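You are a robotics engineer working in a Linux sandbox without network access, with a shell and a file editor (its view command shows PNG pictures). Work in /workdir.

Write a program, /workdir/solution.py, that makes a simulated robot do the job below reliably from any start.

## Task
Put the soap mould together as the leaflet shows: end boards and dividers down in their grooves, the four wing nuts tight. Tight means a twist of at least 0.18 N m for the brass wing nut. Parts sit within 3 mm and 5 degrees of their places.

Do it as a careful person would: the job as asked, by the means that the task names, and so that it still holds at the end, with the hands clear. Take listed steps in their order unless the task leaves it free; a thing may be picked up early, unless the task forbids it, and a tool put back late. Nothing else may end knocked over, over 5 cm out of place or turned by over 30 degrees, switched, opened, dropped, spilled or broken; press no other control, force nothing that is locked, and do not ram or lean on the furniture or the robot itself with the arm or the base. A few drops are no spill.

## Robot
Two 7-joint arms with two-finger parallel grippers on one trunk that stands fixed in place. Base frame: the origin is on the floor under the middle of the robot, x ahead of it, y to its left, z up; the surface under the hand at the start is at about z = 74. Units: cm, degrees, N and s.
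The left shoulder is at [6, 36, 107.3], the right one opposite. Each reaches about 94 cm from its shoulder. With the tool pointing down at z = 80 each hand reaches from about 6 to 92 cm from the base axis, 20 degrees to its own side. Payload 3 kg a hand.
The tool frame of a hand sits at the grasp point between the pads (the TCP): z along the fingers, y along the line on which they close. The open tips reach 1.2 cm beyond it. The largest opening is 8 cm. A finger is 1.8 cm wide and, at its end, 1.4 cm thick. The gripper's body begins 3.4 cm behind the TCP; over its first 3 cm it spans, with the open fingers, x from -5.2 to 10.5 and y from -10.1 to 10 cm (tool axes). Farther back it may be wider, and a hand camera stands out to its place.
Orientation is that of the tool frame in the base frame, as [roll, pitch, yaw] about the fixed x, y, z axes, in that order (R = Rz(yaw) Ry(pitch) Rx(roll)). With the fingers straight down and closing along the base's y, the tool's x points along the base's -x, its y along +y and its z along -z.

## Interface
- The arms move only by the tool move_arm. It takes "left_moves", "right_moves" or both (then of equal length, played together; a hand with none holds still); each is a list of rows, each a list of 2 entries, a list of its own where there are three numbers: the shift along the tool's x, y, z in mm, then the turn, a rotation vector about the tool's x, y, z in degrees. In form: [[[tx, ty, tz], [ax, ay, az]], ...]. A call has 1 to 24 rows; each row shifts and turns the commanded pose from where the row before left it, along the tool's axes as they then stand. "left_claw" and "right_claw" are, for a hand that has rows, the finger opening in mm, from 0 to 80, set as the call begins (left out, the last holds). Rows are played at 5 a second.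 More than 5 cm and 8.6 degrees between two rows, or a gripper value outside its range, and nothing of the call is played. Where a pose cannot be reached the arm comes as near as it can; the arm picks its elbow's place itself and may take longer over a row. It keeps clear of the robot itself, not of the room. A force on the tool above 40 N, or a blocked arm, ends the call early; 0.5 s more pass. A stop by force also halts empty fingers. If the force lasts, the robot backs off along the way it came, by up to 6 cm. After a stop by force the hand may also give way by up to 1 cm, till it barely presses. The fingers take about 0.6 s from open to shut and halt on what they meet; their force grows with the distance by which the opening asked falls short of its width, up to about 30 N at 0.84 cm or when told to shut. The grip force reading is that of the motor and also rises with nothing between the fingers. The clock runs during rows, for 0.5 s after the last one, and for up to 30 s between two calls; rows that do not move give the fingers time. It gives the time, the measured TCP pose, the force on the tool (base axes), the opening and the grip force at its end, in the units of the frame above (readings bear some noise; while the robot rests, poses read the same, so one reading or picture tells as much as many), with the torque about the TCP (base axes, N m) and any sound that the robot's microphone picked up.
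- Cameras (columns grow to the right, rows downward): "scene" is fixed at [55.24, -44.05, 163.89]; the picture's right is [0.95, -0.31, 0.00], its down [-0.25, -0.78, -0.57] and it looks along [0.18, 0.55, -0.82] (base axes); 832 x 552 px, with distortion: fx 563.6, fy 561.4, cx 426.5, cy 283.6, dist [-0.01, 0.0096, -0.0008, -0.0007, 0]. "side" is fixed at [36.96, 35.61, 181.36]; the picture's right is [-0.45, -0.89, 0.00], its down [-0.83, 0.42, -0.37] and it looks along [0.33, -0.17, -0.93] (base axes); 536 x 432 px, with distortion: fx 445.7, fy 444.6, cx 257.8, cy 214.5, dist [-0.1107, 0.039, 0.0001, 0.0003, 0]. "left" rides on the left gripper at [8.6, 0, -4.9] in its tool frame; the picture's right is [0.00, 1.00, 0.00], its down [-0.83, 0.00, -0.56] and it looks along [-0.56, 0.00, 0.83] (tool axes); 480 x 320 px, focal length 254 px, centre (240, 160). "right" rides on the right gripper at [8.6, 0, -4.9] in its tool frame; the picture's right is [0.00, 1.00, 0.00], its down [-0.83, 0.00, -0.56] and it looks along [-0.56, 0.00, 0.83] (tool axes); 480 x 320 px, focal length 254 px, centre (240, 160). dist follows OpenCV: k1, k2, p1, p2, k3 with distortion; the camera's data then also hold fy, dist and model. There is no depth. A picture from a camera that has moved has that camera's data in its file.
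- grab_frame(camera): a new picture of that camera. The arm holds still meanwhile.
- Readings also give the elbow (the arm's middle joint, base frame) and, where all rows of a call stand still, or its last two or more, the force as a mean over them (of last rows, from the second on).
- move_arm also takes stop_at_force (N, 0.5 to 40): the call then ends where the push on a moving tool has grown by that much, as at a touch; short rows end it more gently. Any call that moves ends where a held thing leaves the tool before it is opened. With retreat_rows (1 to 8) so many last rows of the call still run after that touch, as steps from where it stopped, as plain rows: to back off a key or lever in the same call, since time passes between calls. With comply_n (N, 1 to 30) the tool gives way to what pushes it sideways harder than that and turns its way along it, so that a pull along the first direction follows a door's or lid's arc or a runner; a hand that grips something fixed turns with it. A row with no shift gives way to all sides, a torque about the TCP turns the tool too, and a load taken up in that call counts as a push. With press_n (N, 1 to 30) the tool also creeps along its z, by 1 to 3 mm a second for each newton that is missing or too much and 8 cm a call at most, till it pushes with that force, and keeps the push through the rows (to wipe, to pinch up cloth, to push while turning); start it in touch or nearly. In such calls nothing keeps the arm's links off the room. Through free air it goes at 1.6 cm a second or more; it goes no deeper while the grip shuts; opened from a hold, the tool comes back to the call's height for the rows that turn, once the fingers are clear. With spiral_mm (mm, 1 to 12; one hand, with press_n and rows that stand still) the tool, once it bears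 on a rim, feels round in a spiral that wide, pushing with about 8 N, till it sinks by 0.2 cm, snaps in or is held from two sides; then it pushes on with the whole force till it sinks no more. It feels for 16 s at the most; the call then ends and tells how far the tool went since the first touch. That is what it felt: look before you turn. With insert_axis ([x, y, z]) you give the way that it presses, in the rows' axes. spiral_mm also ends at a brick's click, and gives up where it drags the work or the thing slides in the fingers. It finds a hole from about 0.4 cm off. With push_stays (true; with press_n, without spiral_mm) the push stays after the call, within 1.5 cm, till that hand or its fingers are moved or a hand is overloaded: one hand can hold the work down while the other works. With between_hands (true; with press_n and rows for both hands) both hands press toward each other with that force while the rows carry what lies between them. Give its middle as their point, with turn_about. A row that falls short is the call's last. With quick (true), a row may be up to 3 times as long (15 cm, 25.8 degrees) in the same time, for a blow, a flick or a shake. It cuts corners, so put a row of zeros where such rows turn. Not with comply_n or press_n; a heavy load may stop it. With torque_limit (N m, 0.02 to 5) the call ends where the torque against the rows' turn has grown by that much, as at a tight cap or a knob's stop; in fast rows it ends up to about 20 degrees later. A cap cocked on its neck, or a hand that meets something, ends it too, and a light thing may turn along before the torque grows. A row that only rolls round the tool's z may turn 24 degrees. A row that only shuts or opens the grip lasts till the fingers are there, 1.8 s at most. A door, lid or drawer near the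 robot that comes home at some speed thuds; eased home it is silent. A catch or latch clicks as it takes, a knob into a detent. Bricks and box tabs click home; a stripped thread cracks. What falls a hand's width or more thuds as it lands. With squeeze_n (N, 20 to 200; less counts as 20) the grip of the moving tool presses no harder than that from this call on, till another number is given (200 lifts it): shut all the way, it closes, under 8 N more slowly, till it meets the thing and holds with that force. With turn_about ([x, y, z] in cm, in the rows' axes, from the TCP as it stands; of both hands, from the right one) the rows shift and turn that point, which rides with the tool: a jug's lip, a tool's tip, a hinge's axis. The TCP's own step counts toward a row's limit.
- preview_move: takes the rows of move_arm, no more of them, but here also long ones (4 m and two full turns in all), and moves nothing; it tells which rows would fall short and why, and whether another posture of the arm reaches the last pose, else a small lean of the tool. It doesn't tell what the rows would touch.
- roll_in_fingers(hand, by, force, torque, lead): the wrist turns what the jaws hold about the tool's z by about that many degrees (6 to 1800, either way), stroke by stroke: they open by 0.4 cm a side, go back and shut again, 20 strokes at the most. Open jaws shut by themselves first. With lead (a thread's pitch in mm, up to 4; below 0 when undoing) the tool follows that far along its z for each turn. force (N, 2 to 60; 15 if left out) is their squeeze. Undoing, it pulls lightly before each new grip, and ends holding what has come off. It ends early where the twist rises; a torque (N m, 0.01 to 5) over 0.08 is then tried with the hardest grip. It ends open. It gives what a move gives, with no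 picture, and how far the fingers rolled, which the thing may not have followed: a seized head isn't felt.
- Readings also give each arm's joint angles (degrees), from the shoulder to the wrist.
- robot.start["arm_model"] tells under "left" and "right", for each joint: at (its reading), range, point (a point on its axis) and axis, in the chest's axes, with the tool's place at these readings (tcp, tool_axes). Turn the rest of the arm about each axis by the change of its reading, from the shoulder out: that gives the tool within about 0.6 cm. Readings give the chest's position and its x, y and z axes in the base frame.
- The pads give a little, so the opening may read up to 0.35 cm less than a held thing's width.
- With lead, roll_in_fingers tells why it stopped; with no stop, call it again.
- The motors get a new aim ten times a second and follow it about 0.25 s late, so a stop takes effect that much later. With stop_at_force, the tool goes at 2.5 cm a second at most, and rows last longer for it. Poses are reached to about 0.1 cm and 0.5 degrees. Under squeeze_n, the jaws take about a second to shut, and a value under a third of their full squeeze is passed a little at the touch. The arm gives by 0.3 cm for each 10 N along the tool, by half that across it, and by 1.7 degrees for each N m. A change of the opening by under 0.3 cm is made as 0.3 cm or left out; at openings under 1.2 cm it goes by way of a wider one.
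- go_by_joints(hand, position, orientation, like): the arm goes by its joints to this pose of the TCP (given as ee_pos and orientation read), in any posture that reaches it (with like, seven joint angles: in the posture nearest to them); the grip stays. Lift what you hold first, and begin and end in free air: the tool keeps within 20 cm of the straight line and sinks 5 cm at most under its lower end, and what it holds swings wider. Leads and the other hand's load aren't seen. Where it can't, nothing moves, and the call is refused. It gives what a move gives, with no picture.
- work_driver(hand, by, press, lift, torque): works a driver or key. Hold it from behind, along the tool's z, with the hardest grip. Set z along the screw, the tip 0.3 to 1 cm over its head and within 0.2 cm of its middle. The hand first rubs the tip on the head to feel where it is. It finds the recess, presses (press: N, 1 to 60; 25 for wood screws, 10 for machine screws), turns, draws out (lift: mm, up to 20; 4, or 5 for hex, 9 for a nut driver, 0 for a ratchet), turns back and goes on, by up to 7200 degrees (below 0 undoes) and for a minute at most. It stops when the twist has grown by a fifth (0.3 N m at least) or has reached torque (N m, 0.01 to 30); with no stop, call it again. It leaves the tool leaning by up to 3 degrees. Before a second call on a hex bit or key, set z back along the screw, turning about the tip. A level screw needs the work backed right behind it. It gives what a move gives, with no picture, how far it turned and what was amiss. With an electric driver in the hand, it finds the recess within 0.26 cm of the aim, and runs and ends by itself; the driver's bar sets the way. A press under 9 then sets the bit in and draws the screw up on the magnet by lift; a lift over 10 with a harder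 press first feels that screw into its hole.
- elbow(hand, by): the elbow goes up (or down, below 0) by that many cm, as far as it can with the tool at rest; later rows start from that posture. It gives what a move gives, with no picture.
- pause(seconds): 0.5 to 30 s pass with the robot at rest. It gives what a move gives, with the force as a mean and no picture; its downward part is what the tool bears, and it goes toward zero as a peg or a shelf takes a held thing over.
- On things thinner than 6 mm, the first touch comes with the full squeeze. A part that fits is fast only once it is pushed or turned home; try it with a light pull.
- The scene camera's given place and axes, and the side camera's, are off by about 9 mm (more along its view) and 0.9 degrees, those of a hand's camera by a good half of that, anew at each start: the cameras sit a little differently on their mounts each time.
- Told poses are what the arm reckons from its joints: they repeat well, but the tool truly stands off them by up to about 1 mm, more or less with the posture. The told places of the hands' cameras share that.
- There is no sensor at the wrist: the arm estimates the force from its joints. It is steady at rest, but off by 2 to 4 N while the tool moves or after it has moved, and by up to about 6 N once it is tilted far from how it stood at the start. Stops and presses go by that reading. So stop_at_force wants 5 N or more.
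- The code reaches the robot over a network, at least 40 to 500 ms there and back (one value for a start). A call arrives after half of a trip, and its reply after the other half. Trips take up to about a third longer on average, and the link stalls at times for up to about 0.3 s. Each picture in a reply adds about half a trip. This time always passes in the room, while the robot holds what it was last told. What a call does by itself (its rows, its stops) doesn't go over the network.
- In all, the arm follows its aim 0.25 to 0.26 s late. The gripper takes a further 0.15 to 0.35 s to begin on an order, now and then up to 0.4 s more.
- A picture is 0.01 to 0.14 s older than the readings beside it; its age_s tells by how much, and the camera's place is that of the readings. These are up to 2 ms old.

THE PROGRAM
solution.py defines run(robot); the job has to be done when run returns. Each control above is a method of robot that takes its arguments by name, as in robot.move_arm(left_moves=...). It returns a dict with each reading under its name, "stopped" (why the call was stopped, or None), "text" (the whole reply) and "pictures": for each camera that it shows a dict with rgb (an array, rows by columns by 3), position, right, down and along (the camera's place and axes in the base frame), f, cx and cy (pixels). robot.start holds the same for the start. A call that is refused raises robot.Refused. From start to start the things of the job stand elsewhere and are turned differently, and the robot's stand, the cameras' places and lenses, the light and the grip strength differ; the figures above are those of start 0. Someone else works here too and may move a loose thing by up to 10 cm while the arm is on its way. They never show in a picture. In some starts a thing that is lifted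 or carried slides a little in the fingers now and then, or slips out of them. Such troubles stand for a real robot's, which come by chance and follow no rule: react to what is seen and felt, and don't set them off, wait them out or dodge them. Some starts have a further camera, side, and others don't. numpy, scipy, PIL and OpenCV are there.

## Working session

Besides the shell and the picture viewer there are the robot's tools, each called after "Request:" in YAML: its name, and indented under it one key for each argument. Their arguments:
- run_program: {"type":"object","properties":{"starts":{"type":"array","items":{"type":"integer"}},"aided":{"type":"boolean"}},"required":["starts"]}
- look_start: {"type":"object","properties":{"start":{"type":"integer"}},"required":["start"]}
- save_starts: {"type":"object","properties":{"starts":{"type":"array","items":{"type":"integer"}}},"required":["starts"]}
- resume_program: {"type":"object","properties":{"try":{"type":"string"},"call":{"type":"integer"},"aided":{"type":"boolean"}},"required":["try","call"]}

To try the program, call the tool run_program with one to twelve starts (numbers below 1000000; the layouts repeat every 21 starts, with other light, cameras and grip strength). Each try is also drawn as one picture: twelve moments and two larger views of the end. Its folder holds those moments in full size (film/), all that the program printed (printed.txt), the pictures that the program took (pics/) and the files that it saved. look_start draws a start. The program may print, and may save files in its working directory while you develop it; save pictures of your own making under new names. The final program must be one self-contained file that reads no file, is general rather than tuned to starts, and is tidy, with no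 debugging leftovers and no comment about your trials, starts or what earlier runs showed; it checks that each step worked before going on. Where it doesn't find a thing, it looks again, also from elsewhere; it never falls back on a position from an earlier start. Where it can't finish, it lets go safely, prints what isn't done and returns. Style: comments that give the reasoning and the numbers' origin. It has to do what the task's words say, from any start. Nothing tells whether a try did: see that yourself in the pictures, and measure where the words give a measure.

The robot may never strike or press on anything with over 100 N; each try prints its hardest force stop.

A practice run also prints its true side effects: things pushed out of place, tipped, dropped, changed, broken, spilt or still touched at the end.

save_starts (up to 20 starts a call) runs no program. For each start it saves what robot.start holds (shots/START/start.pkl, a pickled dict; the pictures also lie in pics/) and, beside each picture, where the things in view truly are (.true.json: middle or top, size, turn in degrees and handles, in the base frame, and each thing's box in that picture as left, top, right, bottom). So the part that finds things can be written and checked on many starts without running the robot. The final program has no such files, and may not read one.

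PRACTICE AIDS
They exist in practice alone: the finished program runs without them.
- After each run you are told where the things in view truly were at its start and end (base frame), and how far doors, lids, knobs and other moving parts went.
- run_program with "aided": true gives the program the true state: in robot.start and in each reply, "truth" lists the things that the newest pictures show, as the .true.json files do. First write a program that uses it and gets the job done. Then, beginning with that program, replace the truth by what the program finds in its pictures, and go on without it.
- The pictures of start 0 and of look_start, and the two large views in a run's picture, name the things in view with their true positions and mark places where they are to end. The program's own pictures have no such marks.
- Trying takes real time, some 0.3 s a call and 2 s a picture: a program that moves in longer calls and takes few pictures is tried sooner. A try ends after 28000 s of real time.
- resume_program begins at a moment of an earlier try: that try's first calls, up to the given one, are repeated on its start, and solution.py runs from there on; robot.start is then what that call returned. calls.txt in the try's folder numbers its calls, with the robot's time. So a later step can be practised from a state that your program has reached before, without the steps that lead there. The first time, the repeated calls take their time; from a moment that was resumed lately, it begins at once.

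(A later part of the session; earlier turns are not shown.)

```bash
cd /workdir && wc -l src/*.py && cat src/a_core.py src/b_arm.py
```

```text
  194 src/a_core.py
  144 src/b_arm.py
  189 src/c_view.py
  146 src/d_shapes.py
  151 src/e_find.py
  219 src/f_bench.py
  172 src/g_plan.py
  178 src/h_job.py
  405 src/i_job.py
 1798 total
"""Puts the soap mould together: sides, end boards, dividers, wing nuts.

Lengths are in cm and angles in degrees, in the robot's base frame.
"""
import itertools
from functools import cached_property

import cv2
import numpy as np
from scipy import ndimage, sparse
from scipy.optimize import least_squares
from scipy.sparse.csgraph import dijkstra
from scipy.spatial import ConvexHull
from scipy.spatial.transform import Rotation

# ---------------------------------------------------------------- the parts
# Sizes as measured in rectified close-ups. The mould's own x runs along it.
TABLE = 74.0
BASE_SIZE = (30.0, 13.2, 1.8)
STUD_X, STUD_Y, STUD_RADIUS, STUD_HEIGHT = 12.8, 4.7, 0.4, 7.7
SIDE_SIZE = (28.8, 2.4, 5.2)
HOLE_RADIUS = 0.45
GROOVE_X = (-10.3, -6.0, -2.0, 2.0, 6.0, 10.3)
GROOVE_WIDTH = (1.12, 0.52, 0.52, 0.52, 0.52, 1.12)
GROOVE_DEPTH = 0.5
BLOCK_SIZE = (24.0, 9.0, 2.4)
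SLOT_X = (-10.0, -6.0, -2.0, 2.0, 6.0, 10.0)
SLOT_FLOOR = 0.8
END_SIZE = (1.0, 7.8, 5.2)
DIVIDER_SIZE = (0.4, 7.8, 5.2)
TAB_WIDTH, TAB_HEIGHT = 3.6, 1.8
FLOOR = TABLE + BASE_SIZE[2]
RIM = FLOOR + SIDE_SIZE[2]
STUD_TOP = TABLE + STUD_HEIGHT
# The nut's frame: origin in its bearing face, x along the wings, z up the thread.
WING_TIP = np.array([0.0, 0.0, 1.45])
NUT_SPAN = 3.8
NUT_LYING_TILT = 114.0
PITCH = 0.125

UP = np.array([0.0, 0.0, 1.0])
STILL = [[0.0, 0.0, 0.0], [0.0, 0.0, 0.0]]


class Failed(Exception):
    """A step did not work; the message says which."""


# ---------------------------------------------------------------- geometry
def unit(v):
    return v / np.maximum(np.linalg.norm(v, axis=-1, keepdims=True), 1e-12)


def wrap(angle, period=360.0):
    return (angle + period / 2) % period - period / 2


def turn(vector):
    return Rotation.from_rotvec(vector, degrees=True).as_matrix()


def turn_vector(R):
    return Rotation.from_matrix(R).as_rotvec(degrees=True)


def heading(v):
    return np.degrees(np.arctan2(v[..., 1], v[..., 0]))


def down(yaw, tilt=0.0):
    """Fingers down. At yaw 0 the camera is on the robot's side and looks ahead;
    a tilt above 0 swings the fingers toward the camera and so raises it."""
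    return turn([0, 0, yaw]) @ np.diag([-1.0, 1.0, -1.0]) @ turn([0, tilt, 0])


class Pose:
    def __init__(self, p=(0.0, 0.0, 0.0), R=np.eye(3)):
        self.p, self.R = np.array(p, float), np.array(R, float)

    @staticmethod
    def flat(x, y, z, yaw):
        return Pose([x, y, z], turn([0, 0, yaw]))

    def __matmul__(self, other):
        return Pose(self.p + self.R @ other.p, self.R @ other.R)

    def __call__(self, points):
        return np.asarray(points, float) @ self.R.T + self.p

    def inverse(self):
        return Pose(-self.R.T @ self.p, self.R.T)

    def shifted(self, by):
        return Pose(self.p + by, self.R)

    def raised(self, by):
        return self.shifted(by * UP)

    def at_height(self, z):
        return self.raised(z - self.p[2])

    @property
    def yaw(self):
        return heading(self.R[:, 0])

    @property
    def lean(self):
        return np.degrees(np.arccos(np.clip(self.R[2, 2], -1, 1)))

    @property
    def tool_lean(self):
        """The rotation vector that swings fingers pointing straight down to where these point."""
        axis = np.cross(-UP, self.R[:, 2])
        return unit(axis) * np.degrees(np.arctan2(np.linalg.norm(axis), -self.R[2, 2]))

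    @property
    def tool_yaw(self):
        """The yaw of `down` that is left once the lean is taken out."""
        x, y = self.R[:, 0], self.R[:, 1]
        return np.degrees(np.arctan2(-x[1] - y[0], y[1] - x[0]))

    def gap(self, other):
        """Distance and angle to another pose."""
        return np.linalg.norm(self.p - other.p), np.linalg.norm(turn_vector(self.R.T @ other.R))


# The hand camera's nominal place in the tool frame; its columns are right, down, along.
MOUNT = Pose([8.6, 0.0, -4.9], [[0, -0.82688, -0.56238], [1, 0, 0], [0, -0.56238, 0.82688]])


# ---------------------------------------------------------------- kinematics
class Kinematics:
    """The arm as robot.start describes it, to judge poses before going there."""

    # Upper arm and forearm add up to 71.9 cm; near that the arm steers poorly.
    WRIST_REACH = 70.6
    # So far from the shoulder the fingers still point straight down, with 1 cm in hand.
    UPRIGHT_REACH = 78.3

    def __init__(self, model, chest):
        self.at = np.array(model['at'])
        self.low, self.high = np.array(model['range']).T + [[6], [-6]]
        # The wrist stays unflipped and clear of its singular, straight posture.
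        self.low[4:6], self.high[4] = (-100, 12), 100
        self.points = chest(model['point'])
        self.axes = unit(np.array(model['axis']) @ chest.R.T)
        self.tool = chest @ Pose(model['tcp'], np.array(model['tool_axes']).T)
        self.shoulder = self.points[0]
        # Which way the first and last joints turn the hand about the vertical; the arms are mirror images.
        self.swing, self.spin = np.sign(self.axes[[0, 6], 2])

    def wrist_angle(self, p, yaw):
        """The last joint's angle for fingers that point down with this yaw."""
        middle = (self.low[6] + self.high[6]) / 2
        return middle + wrap(self.spin * (yaw - heading(p[..., :2] - self.shoulder[:2])) - middle)

    def radius(self, p):
        return np.linalg.norm(p[..., :2] - self.shoulder[:2], axis=-1)

    def reaches_upright(self, p, yaw):
        angle = self.wrist_angle(p, yaw)
        return (self.radius(p) < self.UPRIGHT_REACH) & (angle > self.low[6]) & (angle < self.high[6])

    def forward(self, q):
        R, t = np.tile(np.eye(3), (len(q), 1, 1)), np.zeros((len(q), 3))
        points, axes = [], []
        for point, axis, angle in zip(self.points, self.axes, (q - self.at).T):
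            points.append(R @ point + t)
            axes.append(R @ axis)
            R = R @ turn(angle[:, None] * axis)
            t = points[-1] - R @ point
        return R @ self.tool.p + t, R @ self.tool.R, np.stack(points, 1), np.stack(axes, 1)

    def solve(self, poses):
        """Elbow-up joint angles for each pose, and whether they lie well within the ranges."""
        p, R = np.array([x.p for x in poses]), np.array([x.R for x in poses])
        q = np.tile([0.0, 40.0, 0.0, 95.0, 0.0, 45.0, 0.0], (len(p), 1))
        q[:, 0] = self.swing * heading(p - self.shoulder)
        q[:, 6] = upright = self.wrist_angle(p, np.array([x.tool_yaw for x in poses]))
        for _ in range(20):
            tcp, axes_now, points, axes = self.forward(q)
            error = np.c_[p - tcp, 30 * np.radians(turn_vector(R @ axes_now.transpose(0, 2, 1)))]
            size = np.linalg.norm(error, axis=1)
            J = np.concatenate([np.cross(axes, tcp[:, None] - points), 30 * axes], 2)
            J[:, 2] = 0
            step = error * np.minimum(1, 15 / np.maximum(size, 1e-9))[:, None]
            dq = J @ np.linalg.solve(J.transpose(0, 2, 1) @ J + 2 * np.eye(6), step[..., None])
            q = q + np.degrees(dq[..., 0])
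        stretch = np.linalg.norm(points[:, 4] - self.shoulder, axis=1)
        inside = ((q > self.low) & (q < self.high)).all(1) & (upright > self.low[6]) & (upright < self.high[6])
        return q, (size < 0.1) & inside & (stretch < self.WRIST_REACH)

    def reaches(self, poses):
        return self.solve(poses)[1]


# ---------------------------------------------------------------- one arm
# The tallest thing in the work area is a divider in the mould.
SKYLINE = FLOOR + DIVIDER_SIZE[2] + TAB_HEIGHT


def line(start, goal, step=4.5, swing=8.0, twist=None, level=True):
    """Poses along a straight line; `twist` is the whole turn about the vertical.

    With `level` the hand's lean turns with it, so that what it holds stays upright.
    Without, the lean keeps its bearing, which is what keeps far poses within reach.
    """
    twist = wrap(goal.tool_yaw - start.tool_yaw) if twist is None else twist
    carry = twist if level else 0.0
    lean, last_lean = start.tool_lean, turn([0, 0, -carry]) @ goal.tool_lean
    angle = np.hypot(twist, np.linalg.norm(last_lean - lean)) + 0.3 * min(abs(twist), np.linalg.norm(last_lean - lean))
    count = max(1, int(np.ceil(max(np.linalg.norm(goal.p - start.p) / step, angle / swing))))
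    return [Pose(start.p + t * (goal.p - start.p),
                 turn(turn([0, 0, t * carry]) @ (lean + t * (last_lean - lean))) @ down(start.tool_yaw + t * twist))
            for t in np.arange(1, count + 1) / count]


class Arm:
    """Moves one hand. Rows are relative, so the commanded pose is kept here as `aim`."""

    def __init__(self, robot, name):
        self.robot, self.name = robot, name
        start = robot.start
        chest = Pose(start['chest position'], np.array(start['chest axes']).T)
        self.kinematics = Kinematics(start['arm_model'][name], chest)
        self.camera = Camera()
        self.load = self.hold = self.gripped = self.origin = None
        self.bias = np.zeros(3)
        self.read(start)
        self.look()
        self.aim = self.pose

    def read(self, reply):
        name = self.name
        R = Rotation.from_euler('xyz', reply[name + '_orientation'], degrees=True).as_matrix()
        self.told = np.array(reply[name + '_ee_pos'])
        self.pose = Pose(self.told + self.bias, R)
        self.joints = np.array(reply[name + '_joint angles'])
        self.opening = reply[name + '_opening']
        self.force = np.array(reply[name + '_contact_force'])
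        self.torque = np.array(reply[name + '_wrist_torque'])
        self.stopped = reply['stopped']

    def look(self):
        """A picture. Its camera data give the tool's pose more finely than the readings do."""
        picture = self.robot.grab_frame(camera=self.name)['pictures'][self.name]
        view = View(picture, self.camera, self.opening)
        self.pose = view.tool
        self.bias += 0.3 * (view.tool.p - self.told - self.bias)
        return view

    def play(self, poses, claw=None, **options):
        """One row for each pose. Returns False if the robot ended the rows early."""
        if claw is not None:
            options[self.name + '_claw'] = 10.0 * claw
        for first in range(0, len(poses), 24):
            rows = []
            for pose in poses[first:first + 24]:
                step = self.aim.inverse() @ pose
                # The robot takes shifts in tenths of a mm; what is rounded off goes into the next row.
                shift, angles = np.round(10 * step.p, 1), np.round(turn_vector(step.R), 2)
                rows.append([shift.tolist(), angles.tolist()])
                self.aim = self.aim @ Pose(shift / 10, turn(angles))
            self.read(self.robot.move_arm(**{self.name + '_moves': rows}, **options))
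            if self.stopped:
                self.aim = self.pose
                return False
        return True

    def move(self, goal, step=4.5, swing=8.0, settle=0, **options):
        return self.play(line(self.aim, goal, step, swing) + [goal] * settle, **options)

    def roll(self, angle):
        """About the fingers' own axis, for which a row may be 24 degrees long."""
        count = int(abs(angle) / 23) + 1
        return self.play([self.aim @ Pose(R=turn([0, 0, angle * min(k + 1, count) / count])) for k in range(count + 1)])

    def first_yaw(self, p):
        """The yaw, over p, from which the wrist has its whole range left for tightening."""
        arm = self.kinematics
        return heading(p - arm.shoulder) + max(arm.spin * arm.low[6], arm.spin * arm.high[6]) - 4

    def turn_left(self):
        """How much farther the wrist can turn the tightening way."""
        arm = self.kinematics
        return arm.spin * self.joints[6] - min(arm.spin * arm.low[6], arm.spin * arm.high[6])

    def screw(self, axis, angle, sink=0.0, **options):
        """Clockwise about the vertical through a point."""
        count = int(np.ceil(angle / 8))
        return self.play([Pose(axis - sink * t * UP, turn([0, 0, -angle * t])) @ self.aim.shifted(-axis)
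                          for t in np.arange(1, count + 1) / count], **options)

    def twist_to(self, goal):
        """The turn about the vertical that gets there without passing the wrist's end stop."""
        arm = self.kinematics
        ends = [arm.spin * arm.wrist_angle(x.p, x.tool_yaw) + heading(x.p - arm.shoulder) for x in (self.aim, goal)]
        return ends[1] - ends[0]

    def clear_height(self):
        """The TCP's height at which the fingers and their load pass 1 cm over everything."""
        if self.load is None:
            return SKYLINE + 3.0
        lowest = np.concatenate([self.aim(solid) for solid in self.load.solids()])[:, 2].min()
        return SKYLINE + max(2.5, self.aim.p[2] - lowest + 1.0)

    def travel(self, goal, height=None, claw=None, settle=1):
        """Up to a clear height, across, and straight down."""
        height = height or self.clear_height()
        start, end = (x.at_height(max(x.p[2], height)) for x in (self.aim, goal))
        poses = line(self.aim, start, 2.5) if start.p[2] > self.aim.p[2] + 0.01 else []
        poses += line(start, end, twist=self.twist_to(goal), level=self.load is not None and self.load.shape is not NUT)
        if end.p[2] > goal.p[2] + 0.01:
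            poses += [end] + line(end, goal, 2.5)
        if not self.play(poses + [goal] * settle, claw) or (np.array(self.pose.gap(goal)) > [0.7, 2.5]).any():
            self.aim = self.pose
            raise Failed(f'the {self.name} arm did not get to {np.round(goal.p, 1)}: {self.stopped}')

    def grip(self, opening, rows=4):
        self.play([self.aim] * rows, claw=opening)
        return self.opening

    @property
    def astray(self):
        """Whether the elbow has drifted so far that a shoulder joint may come to its end."""
        return self.joints[1] < 0 or abs(self.joints[2]) > 40

    def park(self):
        """Out of the other arm's way, with the elbow up and the upper arm leaning forward."""
        place = Pose([62.0, 56.0 * np.sign(self.kinematics.shoulder[1]), 100.0], down(0))
        if self.aim.gap(place)[0] > 0.5:
            top = self.aim.at_height(max(self.aim.p[2], SKYLINE + 9))
            self.play(line(self.aim, top, 2.5) + line(top, place, twist=self.twist_to(place), level=False))
        if self.astray or self.pose.gap(place)[0] > 1.0:
            like = self.kinematics.solve([place])[0][0]
            self.read(self.robot.go_by_joints(hand=self.name, position=place.p.tolist(),
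                                              orientation=[180.0, 0.0, 180.0], like=like.tolist()))
            self.aim = place
```

```bash
cd /workdir && cat src/c_view.py src/d_shapes.py src/e_find.py
```

```text
# ---------------------------------------------------------------- pictures
MATERIALS = ('beech top', 'board top', 'brass', 'filled')


class Camera:
    """What differs from start to start in a hand camera: its seat and its colour cast."""

    def __init__(self):
        self.offset, self.seated = Pose(), False
        self.white = np.ones(3, np.float32)

    def calibrate(self, views):
        """Finds the seat at which the table's grain lines up between the views.

        Returns the number of patches that then agree to a pixel.
        """
        # Most of what the views show is the grey table.
        colour = np.median(np.concatenate([v.rgb[v.over_table()] for v in views]), 0)
        self.white = (colour / colour.mean()).astype(np.float32)
        origins, axes = np.array([v.told.p for v in views]), np.array([v.told.R for v in views])
        x = np.zeros(6)
        # The seat is off by up to 1.5 cm, so two views differ by up to 3 cm at first.
        for reach, scales in ((3.0, (8.0, 3.0, 1.0)), (0.5, (1.0, 0.5)), (0.4, (0.5,))):
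            index, rays = self.matches(views, reach)
            if len(index) < 30:
                return 0

            def misfit(x):
                origin = origins[index] + axes[index] @ x[:3]
                ray = np.einsum('nkij,nkj->nki', axes[index], rays @ turn(x[3:]).T)
                depth = (TABLE - origin[..., 2]) / ray[..., 2]
                hit = origin + depth[..., None] * ray
                return (hit[:, 0, :2] - hit[:, 1, :2]) * views[0].f / depth.mean(1, keepdims=True)

            for scale in np.repeat(scales, 3):
                weight = 1 / (1 + (misfit(x) ** 2).sum(1, keepdims=True) / scale ** 2)
                x = least_squares(lambda x: (weight * misfit(x)).ravel(), x, max_nfev=3).x
            self.offset = Pose(x[:3], turn(x[3:]))
        self.seated = True
        for view in views:
            del view.clear
        return int((np.linalg.norm(misfit(x), axis=1) < 1.0).sum())

    @staticmethod
    def matches(views, reach, cell=0.125, patch=40):
        """Pairs of views and the two rays on which they see one patch of bare table."""
        grid = Grid(cell)
        grains = []
        for view in views:
            bare = cv2.erode(np.float32(is_grey(view.colours) & view.clear), np.ones((7, 7)))
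            grey = np.log(view.colours.mean(2) + 0.06) * bare
            fine, coarse = (cv2.GaussianBlur(grey, (0, 0), s) / (cv2.GaussianBlur(bare, (0, 0), s) + 1e-4)
                            for s in (0.8, 5.0))
            grain = np.dstack([np.clip(fine - coarse, -0.05, 0.05) * bare, bare])
            grains.append(view.sample(grain, grid.points(TABLE)))
        pad = int(reach / cell)
        index, rays = [], []
        for row in range(pad, grid.shape[0] - patch - pad, patch):
            for column in range(pad, grid.shape[1] - patch - pad, patch):
                inner = np.s_[row:row + patch, column:column + patch]
                outer = np.s_[row - pad:row + patch + pad, column - pad:column + patch + pad]
                middle = grid.point(np.array([row, column]) + (patch - 1) / 2, TABLE)
                seeing = [k for k, grain in enumerate(grains) if grain[inner][..., 1].mean() > 0.7]
                for i, j in itertools.combinations(seeing, 2):
                    score = cv2.matchTemplate(grains[j][outer][..., 0], grains[i][inner][..., 0],
                                              cv2.TM_CCOEFF_NORMED)
                    peak = np.array(np.unravel_index(score.argmax(), score.shape))
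                    if score.max() < 0.2 or peak.min() == 0 or peak.max() == 2 * pad:
                        continue
                    r, c = peak
                    shift = peak - pad + [vertex(*score[r - 1:r + 2, c]), vertex(*score[r, c - 1:c + 2])]
                    places = middle, middle + np.append(cell * shift, 0)
                    index.append((i, j))
                    rays.append([views[k].rays(views[k].project(p)) for k, p in zip((i, j), places)])
        return np.array(index), np.array(rays)


def is_grey(colours):
    red, _, blue = np.moveaxis(cv2.GaussianBlur(colours, (0, 0), 1.5), -1, 0)
    return (np.abs(red - blue) < 0.06 * (red + blue)) & (red > 0.3 * np.median(red))


def ramp(values, zero, one):
    return np.clip((values - zero) / (one - zero), 0, 1)


def vertex(before, at, after):
    """Where the parabola through three samples peaks, from the middle one."""
    return 0.5 * (after - before) / np.maximum(2 * at - before - after, 1e-9)


class Grid:
    """Cells over the table; rows run along x and columns along y."""

    LOW, HIGH = np.array([46.0, -62.0]), np.array([112.0, 88.0])

    def __init__(self, cell):
        self.cell = cell
        self.shape = tuple(((self.HIGH - self.LOW) / cell).astype(int))
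        self.xy = self.LOW + cell * np.moveaxis(np.indices(self.shape, np.float32), 0, -1)

    def point(self, index, z):
        return np.append(self.LOW + self.cell * np.asarray(index), z)

    def cells(self, points):
        return np.clip(np.round((points[..., :2] - self.LOW) / self.cell), 0, np.array(self.shape) - 1).astype(np.int32)

    def points(self, z):
        return np.dstack([self.xy, np.full(self.shape, z)])


def finger_solids(opening):
    """Corner points, in the tool frame, of each finger's pad and of its link."""
    pad = [(0.0, 1.25), (1.4, 1.25), (0.0, -0.75), (1.55, -0.75)]
    link = [(0.8, -0.6), (1.6, -0.6), (1.9, -3.5), (3.6, -3.5)]
    return [np.array([[x, side * (opening / 2 + y), z] for x in (-0.95, 0.95) for y, z in outline])
            for side in (1, -1) for outline in (pad, link)]


class View:
    def __init__(self, picture, camera, opening):
        self.rgb, self.camera, self.opening = picture['rgb'], camera, opening
        u, _, vt = np.linalg.svd(np.array([picture['right'], picture['down'], picture['along']]).T)
        self.told = Pose(picture['position'], u @ vt)
        self.tool = self.told @ MOUNT.inverse()
        self.f = picture['f']
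        # OpenCV counts from the middle of the first pixel.
        self.centre = np.array([picture['cx'], picture['cy']]) - 0.5
        self.size = np.array(self.rgb.shape[1::-1])

    @property
    def pose(self):
        return self.told @ self.camera.offset

    def rays(self, pixels):
        return np.concatenate([(pixels - self.centre) / self.f, np.ones(pixels.shape[:-1] + (1,))], -1)

    def on_plane(self, rays, z):
        pose = self.pose
        rays = rays @ pose.R.T
        return pose.p + rays * ((z - pose.p[2]) / np.minimum(rays[..., 2:], -1e-3))

    def project(self, points):
        local = self.pose.inverse()(points)
        return self.centre + self.f * local[..., :2] / np.maximum(local[..., 2:], 0.5)

    def sample(self, image, points):
        """The image's values at a 2D array of places; zero outside the picture."""
        return cv2.remap(image, self.project(points).astype(np.float32), None, cv2.INTER_LINEAR)

    @cached_property
    def colours(self):
        """White-balanced, with the bare table at 1 whatever the exposure."""
        colours = self.rgb / self.camera.white
        table = colours[is_grey(colours) & self.over_table()]
        # The exposure puts the table at 100 to 180; 130 stands in where little of it shows.
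        return colours / np.float32(np.median(table) if len(table) > 3000 else 130)

    @cached_property
    def materials(self):
        """For each pixel, how surely it shows each of MATERIALS; and last, whether it is clear."""
        colours = cv2.GaussianBlur(self.colours, (0, 0), 0.7)
        red, green, blue = np.moveaxis(colours, -1, 0)
        # The limits lie between the ranges measured on the parts: yellow is 0 on the table,
        # 0.06 to 0.18 on walnut, 0.2 to 0.28 on beech and over 0.3 on brass.
        light, yellow, warm = colours.mean(2), (green - blue) / (red + 0.1), (red - green) / (red + 0.1)
        beech_top = ramp(light, 0.85, 1.05) * ramp(yellow, 0.1, 0.16) * ramp(yellow, 0.38, 0.32)
        board_top = np.maximum(beech_top, ramp(light, 1.15, 1.5))
        brass = ramp(yellow, 0.17, 0.31)
        filled = np.maximum(ramp(warm, 0.05, 0.12), ramp(light, 1.25, 1.45))
        return np.dstack([beech_top, board_top, brass, filled, np.ones_like(red)]) * self.clear[..., None]

    def over_table(self):
        """The pixels that point at the middle of the table, in front of the leaflet."""
        pixels = np.stack(np.meshgrid(*map(np.arange, self.size)), -1)
        x, y, _ = np.moveaxis(self.on_plane(self.rays(pixels), TABLE), -1, 0)
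        return self.clear & (x > 62) & (x < 93) & (y > -48) & (y < 62)

    @cached_property
    def clear(self):
        """The pixels that the fingers leave free."""
        mask = np.ones(self.rgb.shape[:2], np.uint8)
        for corners in finger_solids(self.opening):
            outline = cv2.convexHull(np.round(self.project(self.tool(corners))).astype(np.int32))
            cv2.fillConvexPoly(mask, outline, 0)
        # Until the camera's seat is known, the fingers may stand 30 pixels off.
        return cv2.erode(mask, np.ones((5, 5) if self.camera.seated else (61, 61))) > 0


# ---------------------------------------------------------------- models of the parts
# A look is [red, green, blue, is brass], of a top face and of a flank: medians over
# white-balanced pictures, with the table at 1. Steel mirrors too much to have one.
TABLE_LOOK = np.array([1.0, 1.0, 1.0, 0.0])
BEECH = ([1.65, 1.26, 0.86, 0], [0.83, 0.59, 0.36, 0])
WALNUT = ([0.65, 0.44, 0.34, 0], [0.28, 0.18, 0.13, 0])
WHITE = ([1.95, 1.84, 1.77, 0], [0.81, 0.75, 0.71, 0])
HOLE = ([0.26, 0.15, 0.05, 0],) * 2
BRASS = ([0.94, 0.63, 0.19, 1],) * 2
STEEL = ([np.nan] * 4,) * 2


def rectangle(x0, x1, y0, y1):
    return np.array([[x0, y0], [x1, y0], [x1, y1], [x0, y1]])


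def circle(x, y, radius, corners=12):
    angle = np.arange(corners) * 2 * np.pi / corners
    return np.c_[x + radius * np.cos(angle), y + radius * np.sin(angle)]


def prism(outline, low, high, axis=2, upper=None):
    """The two rings of corners of an outline that is drawn out along an axis."""
    upper = outline if upper is None else upper
    return np.array([np.insert(np.array(ring, float), axis, level, 1) for ring, level in ((outline, low), (upper, high))])


def box(size):
    return prism(rectangle(-size[0] / 2, size[0] / 2, -size[1] / 2, size[1] / 2), 0, size[2])


class Shape:
    """Convex solids with their looks, and points along the edges that a picture may show."""

    def __init__(self, name, solids, outlines, spacing=0.3):
        self.name = name
        self.corners = [rings.reshape(-1, 3) for rings, _ in solids]
        self.planes = [np.unique(ConvexHull(c).equations.round(6), axis=0) for c in self.corners]
        self.looks = [np.array(look, float) for _, look in solids]
        every = np.concatenate(self.corners)
        self.low, self.high = every.min(0), every.max(0)
        points, tangents = [], []
        for lower, upper in outlines:
            starts = np.concatenate([lower, upper, lower])
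            ends = np.concatenate([np.roll(lower, 1, 0), np.roll(upper, 1, 0), upper])
            for a, b in zip(starts, ends):
                length = np.linalg.norm(b - a)
                # Long edges get fewer points a cm, so that the short ones count too.
                count = int(np.ceil(np.sqrt(length * 0.5) / spacing)) if length > 0.1 else 0
                points += [a + (b - a) * (k + 1) / (count + 1) for k in range(count)]
                tangents += [(b - a) / length] * count
        self.points, self.tangents = np.array(points), np.array(tangents)


def base_shape():
    studs = [(prism(circle(x, y, STUD_RADIUS, 8), 0, STUD_HEIGHT), STEEL)
             for x in (-STUD_X, STUD_X) for y in (-STUD_Y, STUD_Y)]
    # It stands on 2 mm feet, and its bevelled edges show 1 mm inside its faces.
    slab = box(BASE_SIZE)
    slab[:, :, 2] = [[0.3], [BASE_SIZE[2] - 0.1]]
    return Shape('base', [(slab, WALNUT)] + studs, [slab], 0.15)


def side_shape():
    """Grooves on its +y face."""
    length, width, height = SIDE_SIZE
    face, back = width / 2, width / 2 - GROOVE_DEPTH
    walls = [x + s * w / 2 for x, w in zip(GROOVE_X, GROOVE_WIDTH) for s in (-1, 1)]
    lands = np.reshape([-length / 2] + walls + [length / 2], (-1, 2))
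    outline = [(length / 2, -face), (-length / 2, -face)]
    for x0, x1 in lands:
        outline += [(x0, back), (x0, face), (x1, face), (x1, back)]
    del outline[2], outline[-1]
    solids = [rectangle(-length / 2, length / 2, -face, back)] + [rectangle(*x, back - 0.01, face) for x in lands]
    holes = [prism(circle(x, 0, HOLE_RADIUS), height - 0.01, height + 0.002) for x in (-STUD_X, STUD_X)]
    return Shape('side', [(prism(s, 0, height), BEECH) for s in solids] + [(hole, HOLE) for hole in holes],
                 [prism(outline, 0, height)] + holes)


def divider_shape():
    thickness, width, height = DIVIDER_SIZE
    half, tab, top = width / 2, TAB_WIDTH / 2, height + TAB_HEIGHT
    outline = [(-half, 0), (half, 0), (half, height), (tab, height), (tab, top), (-tab, top), (-tab, height), (-half, height)]
    slabs = [prism(o, -thickness / 2, thickness / 2, 0)
             for o in (rectangle(-half, half, 0, height), rectangle(-tab, tab, height - 0.01, top), outline)]
    return Shape('divider', [(slab, WHITE) for slab in slabs[:2]], slabs[2:], 0.15)


def nut_shape():
    wing = np.array([(0.7, 0.25), (1.4, 0.65), (1.9, 1.4), (1.75, 1.9), (1.4, 2.05), (1.0, 1.9), (0.62, 1.0)])
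    solids = [prism(circle(0, 0, 0.8, 16), 0, 1.0, upper=circle(0, 0, 0.63, 16))]
    solids += [prism(wing * [side, 1], -0.17, 0.17, 1) for side in (1, -1)]
    return Shape('wing nut', [(solid, BRASS) for solid in solids], solids, 0.2)


BASE, SIDE, DIVIDER, NUT = base_shape(), side_shape(), divider_shape(), nut_shape()
END = Shape('end board', [(box(END_SIZE), BEECH)], [box(END_SIZE)], 0.15)
BLOCK = Shape('slotted block', [(box(BLOCK_SIZE), WALNUT)], [box(BLOCK_SIZE)], 0.15)
BOARDS = (END, DIVIDER, DIVIDER, DIVIDER, DIVIDER, END)


def lying_nut(x, y, yaw):
    """A nut on its side, resting on its collar and both wings; x, y is under its middle."""
    R = turn([0, 0, yaw]) @ turn([NUT_LYING_TILT, 0, 0])
    return Pose(np.array([x, y, TABLE + 0.6]) - R @ [0, 0, 1.05], R)


class Thing:
    """A part and where it is: in the base frame, or in the tool frame of the hand that holds it."""

    def __init__(self, shape, pose):
        self.shape, self.pose = shape, pose
        self.holder = None  # the name of the hand that holds it
        self.seat = None  # the number of its place in the mould, once it is there
        self.racked = False  # whether it stands in a slot of the block

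    def seen_from(self, view):
        return view.tool @ self.pose if self.holder else self.pose

    def solids(self):
        return [self.pose(corners) for corners in self.shape.corners]

    @property
    def middle(self):
        return self.pose((self.shape.low + self.shape.high) / 2)


def cast(origin, rays, placed):
    """How far each ray gets among the (shape, pose) pairs, and the look of what it meets."""
    depth = np.where(rays[:, 2] < -1e-3, (TABLE - origin[2]) / np.minimum(rays[:, 2], -1e-3), 1e3)
    look = np.tile(TABLE_LOOK, (len(rays), 1))
    for shape, pose in placed:
        start, local = pose.inverse()(origin), rays @ pose.R + 1e-9
        slabs = (np.array([shape.low, shape.high])[:, None] - start) / local
        near = np.flatnonzero(slabs.min(0).max(1) < slabs.max(0).min(1))
        for planes, looks in zip(shape.planes, shape.looks) if len(near) else ():
            slope = local[near] @ planes[:, :3].T
            at = -(planes[:, :3] @ start + planes[:, 3]) / slope
            entries = np.where(slope < 0, at, -np.inf)
            entry = entries.max(1)
            hit = (entry > 0) & (entry < np.where(slope > 0, at, np.inf).min(1)) & (entry < depth[near])
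            flank = planes[entries[hit].argmax(1), :3] @ pose.R[2] < 0.7
            depth[near[hit]], look[near[hit]] = entry[hit], looks[flank.astype(int)]
    return depth, look


# ---------------------------------------------------------------- finding the parts
def evidence(views, material, z, grid, hidden_by=()):
    """From -1 to 1 for each cell: do the views show that material there, at height z?"""
    points, channel = grid.points(z), MATERIALS.index(material)
    total = 0
    for view in views:
        image = np.ascontiguousarray(view.materials[..., [channel, -1]])
        for thing in hidden_by:
            for corners in thing.shape.corners:
                pixels = view.project(thing.seen_from(view)(corners))
                cv2.fillConvexPoly(image, cv2.convexHull(np.round(pixels).astype(np.int32)), (0, 0))
        total = total + view.sample(image, points)
    return np.float32((2 * total[..., 0] - total[..., 1]) / (total[..., 1] + 0.1))


def coverage(views, material, points):
    """The share of these points at which the views show that material."""
    total = sum(view.sample(view.materials[..., [MATERIALS.index(material), -1]], points[None]).sum((0, 1))
                for view in views)
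    return total[0] / (total[1] + 0.1)


def candidates(solids, place, seen, grid, band, yaws, count):
    """The best places on a map for the outline of some solids, as (score, pose); scores go up to 1.

    The material should fill the outline and be missing from a band around it.
    """
    corners = np.concatenate(solids)
    radius = int((np.linalg.norm(place(0, 0, 0)(corners)[:, :2], axis=1).max() + band) / grid.cell) + 2
    best, best_yaw = np.full(grid.shape, -np.inf), np.zeros(grid.shape)
    for yaw in yaws:
        fine = np.zeros((4 * (2 * radius + 1),) * 2, np.uint8)
        for solid in solids:
            cells = 4 * (place(0, 0, yaw)(solid)[:, 1::-1] / grid.cell + radius + 0.5) - 0.5
            cv2.fillConvexPoly(fine, cv2.convexHull(np.round(cells).astype(np.int32)), 1)
        away = cv2.distanceTransform(1 - fine, cv2.DIST_L2, 3) * grid.cell / 4
        around = np.float32((away > 0.25 * band) & (away < band))
        kernel = cv2.resize(np.float32(0.6 * fine / fine.sum() - 0.4 * around / around.sum()),
                            (2 * radius + 1,) * 2, interpolation=cv2.INTER_AREA) * 16
        score = cv2.filter2D(seen, -1, kernel, borderType=cv2.BORDER_CONSTANT)
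        best_yaw[score > best] = yaw
        best = np.maximum(best, score)
    found = []
    for _ in range(count):
        index = np.unravel_index(best.argmax(), grid.shape)
        pose = place(*grid.xy[index], best_yaw[index])
        found.append((best[index], pose))
        # The next place has to lie clear of this one.
        local = pose.inverse()(grid.points(pose(corners)[:, 2].mean()))
        best[np.linalg.norm(local - np.clip(local, corners.min(0), corners.max(0)), axis=-1) < band] = -np.inf
    return found


def edge_offsets(view, thing, scene, reach):
    """Where the picture shows the model's edges, within `reach` cm of where they are expected.

    Returns the edge points that should show, their offsets in pixels (nan if none
    was found) and how each offset grows as its point shifts in the base frame.
    """
    camera, pose = view.pose, thing.seen_from(view)
    points = pose(thing.shape.points)
    pixels, depth = view.project(points), camera.inverse()(points)[:, 2]
    along = view.project(points + 0.01 * thing.shape.tangents @ pose.R.T) - pixels
    column, row = np.clip(np.round(pixels).astype(int), 0, view.size - 1).T
    index = np.flatnonzero((depth > 3) & (pixels > 3).all(1) & (pixels < view.size - 4).all(1)
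                           & view.clear[row, column] & (np.linalg.norm(along, axis=1) * depth > 0.002 * view.f))
    pixels, depth, along = pixels[index], depth[index], unit(along[index])
    across = along[:, ::-1] * [-1, 1]

    # An edge counts if nothing hides it and the models promise a clean step in colour across it.
    beside = view.rays(pixels + np.array([-1.5, -0.2, 0.2, 1.5])[:, None, None] * across) @ camera.R.T
    met, looks = cast(camera.p, beside.reshape(-1, 3), [(t.shape, t.seen_from(view)) for t in scene])
    met, looks = met.reshape(4, -1)[1:3] - depth, looks.reshape(4, -1, 4)
    step, wide = looks[2] - looks[1], looks[3] - looks[0]
    size, cue = np.linalg.norm(step[:, :3], axis=1), unit(step[:, :3])
    # Brass is dull or dazzling by turns; its cue is the yellow beyond that of the background.
    brass = np.abs(step[:, 3]) > 0.5
    red, green, blue, _ = np.where(step[:, 3:] > 0, looks[1], looks[2]).T
    cue[brass] = (step[:, 3:] * np.c_[(blue - green) / red, np.ones_like(red), -np.ones_like(red)])[brass]
    size[brass] = 0.25
    # The hand's shadow changes the looks of what it holds, so there any step will do.
    shaded = bool(thing.holder) and thing.shape is not NUT
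    useful = ((met.max(0) > -0.15) & (met.min(0) > -0.6) & (met.min(0) < 0.6)
              & (brass | (size > (0.15 if shaded else 0.6))) & (np.linalg.norm(step - wide, axis=1) < 0.5 * size))
    index, pixels, depth, along, across, size, cue = (
        a[useful] for a in (index, pixels, depth, along, across, size, cue))
    if not len(index):
        return index, np.zeros(0), np.zeros((0, 3))

    span = np.clip(reach * view.f / depth, 2.5, 30)
    shifts = np.arange(-int(2 * span.max()) - 6, int(2 * span.max()) + 7) / 2
    line = pixels[:, None] + shifts[:, None] * across[:, None]
    profile = sum(cv2.remap(view.colours, np.float32(line + k * along[:, None]), None, cv2.INTER_CUBIC,
                            borderMode=cv2.BORDER_REPLICATE) for k in (-1, 0, 1)) / 3
    slope = 2 * ndimage.gaussian_filter1d(profile, 1.8, axis=1, order=1)
    slope = np.linalg.norm(slope, axis=2) if shaded else np.einsum('nkc,nc->nk', slope, cue)
    # Blur spreads a step over 3 to 5 pixels; a slope of a third of that still counts.
    is_peak = (slope == ndimage.maximum_filter1d(slope, 3, axis=1)) & (slope > (0.025 if shaded else 0.08 * size[:, None]))
    merit = is_peak * slope * np.clip(1 - (shifts / span[:, None]) ** 2, 0, 1)
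    rows, peak = np.arange(len(index)), np.clip(merit.argmax(1), 1, len(shifts) - 2)
    offsets = shifts[peak] + vertex(*(slope[rows, peak + k] for k in (-1, 0, 1))) / 2
    offsets[merit.max(1) <= 0] = np.nan
    sight = view.rays(pixels)[:, :2]
    growth = np.c_[across, -(across * sight).sum(1)] * (view.f / depth)[:, None]
    return index, offsets, growth @ camera.R.T


# How far a thing may be off in x, y, z and about these axes, in the frame that its pose is given in.
STANDING = (1.0, 1.0, 0.05, 0.0, 0.0, 6.0)
SEATED = (0.2, 0.2, 0.3, 0.5, 0.5, 3.0)
IN_SLOT = (0.5, 0.5, 0.05, 0.5, 0.5, 2.0)
LYING = (1.0, 1.0, 0.05, 6.0, 6.0, 6.0)
SEARCHING, TRACKING = (1.5, 0.8, 0.4, 0.2), (0.5, 0.25, 0.15)


def fit(things, views, scene, freedom=STANDING, reaches=TRACKING):
    """Moves the things, as one, till their edges meet those in the views.

    Returns the share of the expected edge points that are then met.
    """
    first = things[0]
    scene = [t for t in scene if t not in things] + things
    scale = np.r_[freedom[:3], np.radians(freedom[3:])]
    moved, share = np.zeros(6), 0.0
    for reach in reaches:
        # A held thing pivots between the pads.
        pivot = np.zeros(3) if first.holder else first.middle
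        rows, offsets = [], []
        for view, thing in itertools.product(views, things):
            index, offset, growth = edge_offsets(view, thing, scene, reach)
            growth = growth @ view.tool.R if first.holder else growth
            rows.append(np.c_[growth, np.cross(thing.pose(thing.shape.points[index]) - pivot, growth)])
            offsets.append(offset)
        rows, offsets = np.concatenate(rows), np.concatenate(offsets)
        found = np.isfinite(offsets)
        if found.sum() < 8:
            return 0.0
        J, offsets, step = rows[found] * scale, offsets[found], np.zeros(6)
        for tolerance in np.geomspace(max(1.0, np.median(np.abs(offsets)) * 2), 0.7, 6):
            weight = 1 / (1 + ((offsets - J @ step) / tolerance) ** 2)
            step = np.linalg.solve(J.T @ (weight[:, None] * J) + np.eye(6), J.T @ (weight * offsets) - moved)
        moved += step
        R = turn(np.degrees((step * scale)[3:]))
        for thing in things:
            thing.pose = Pose(pivot + (step * scale)[:3] - R @ pivot, R) @ thing.pose
        # An edge is met within a pixel and a half, or within a mm where that is more.
        slack = np.maximum(1.5, 0.1 * np.linalg.norm(rows[found, :3], axis=1))
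        share = (np.abs(offsets - J @ step) < slack).sum() / max(len(found), 20)
    return share
```

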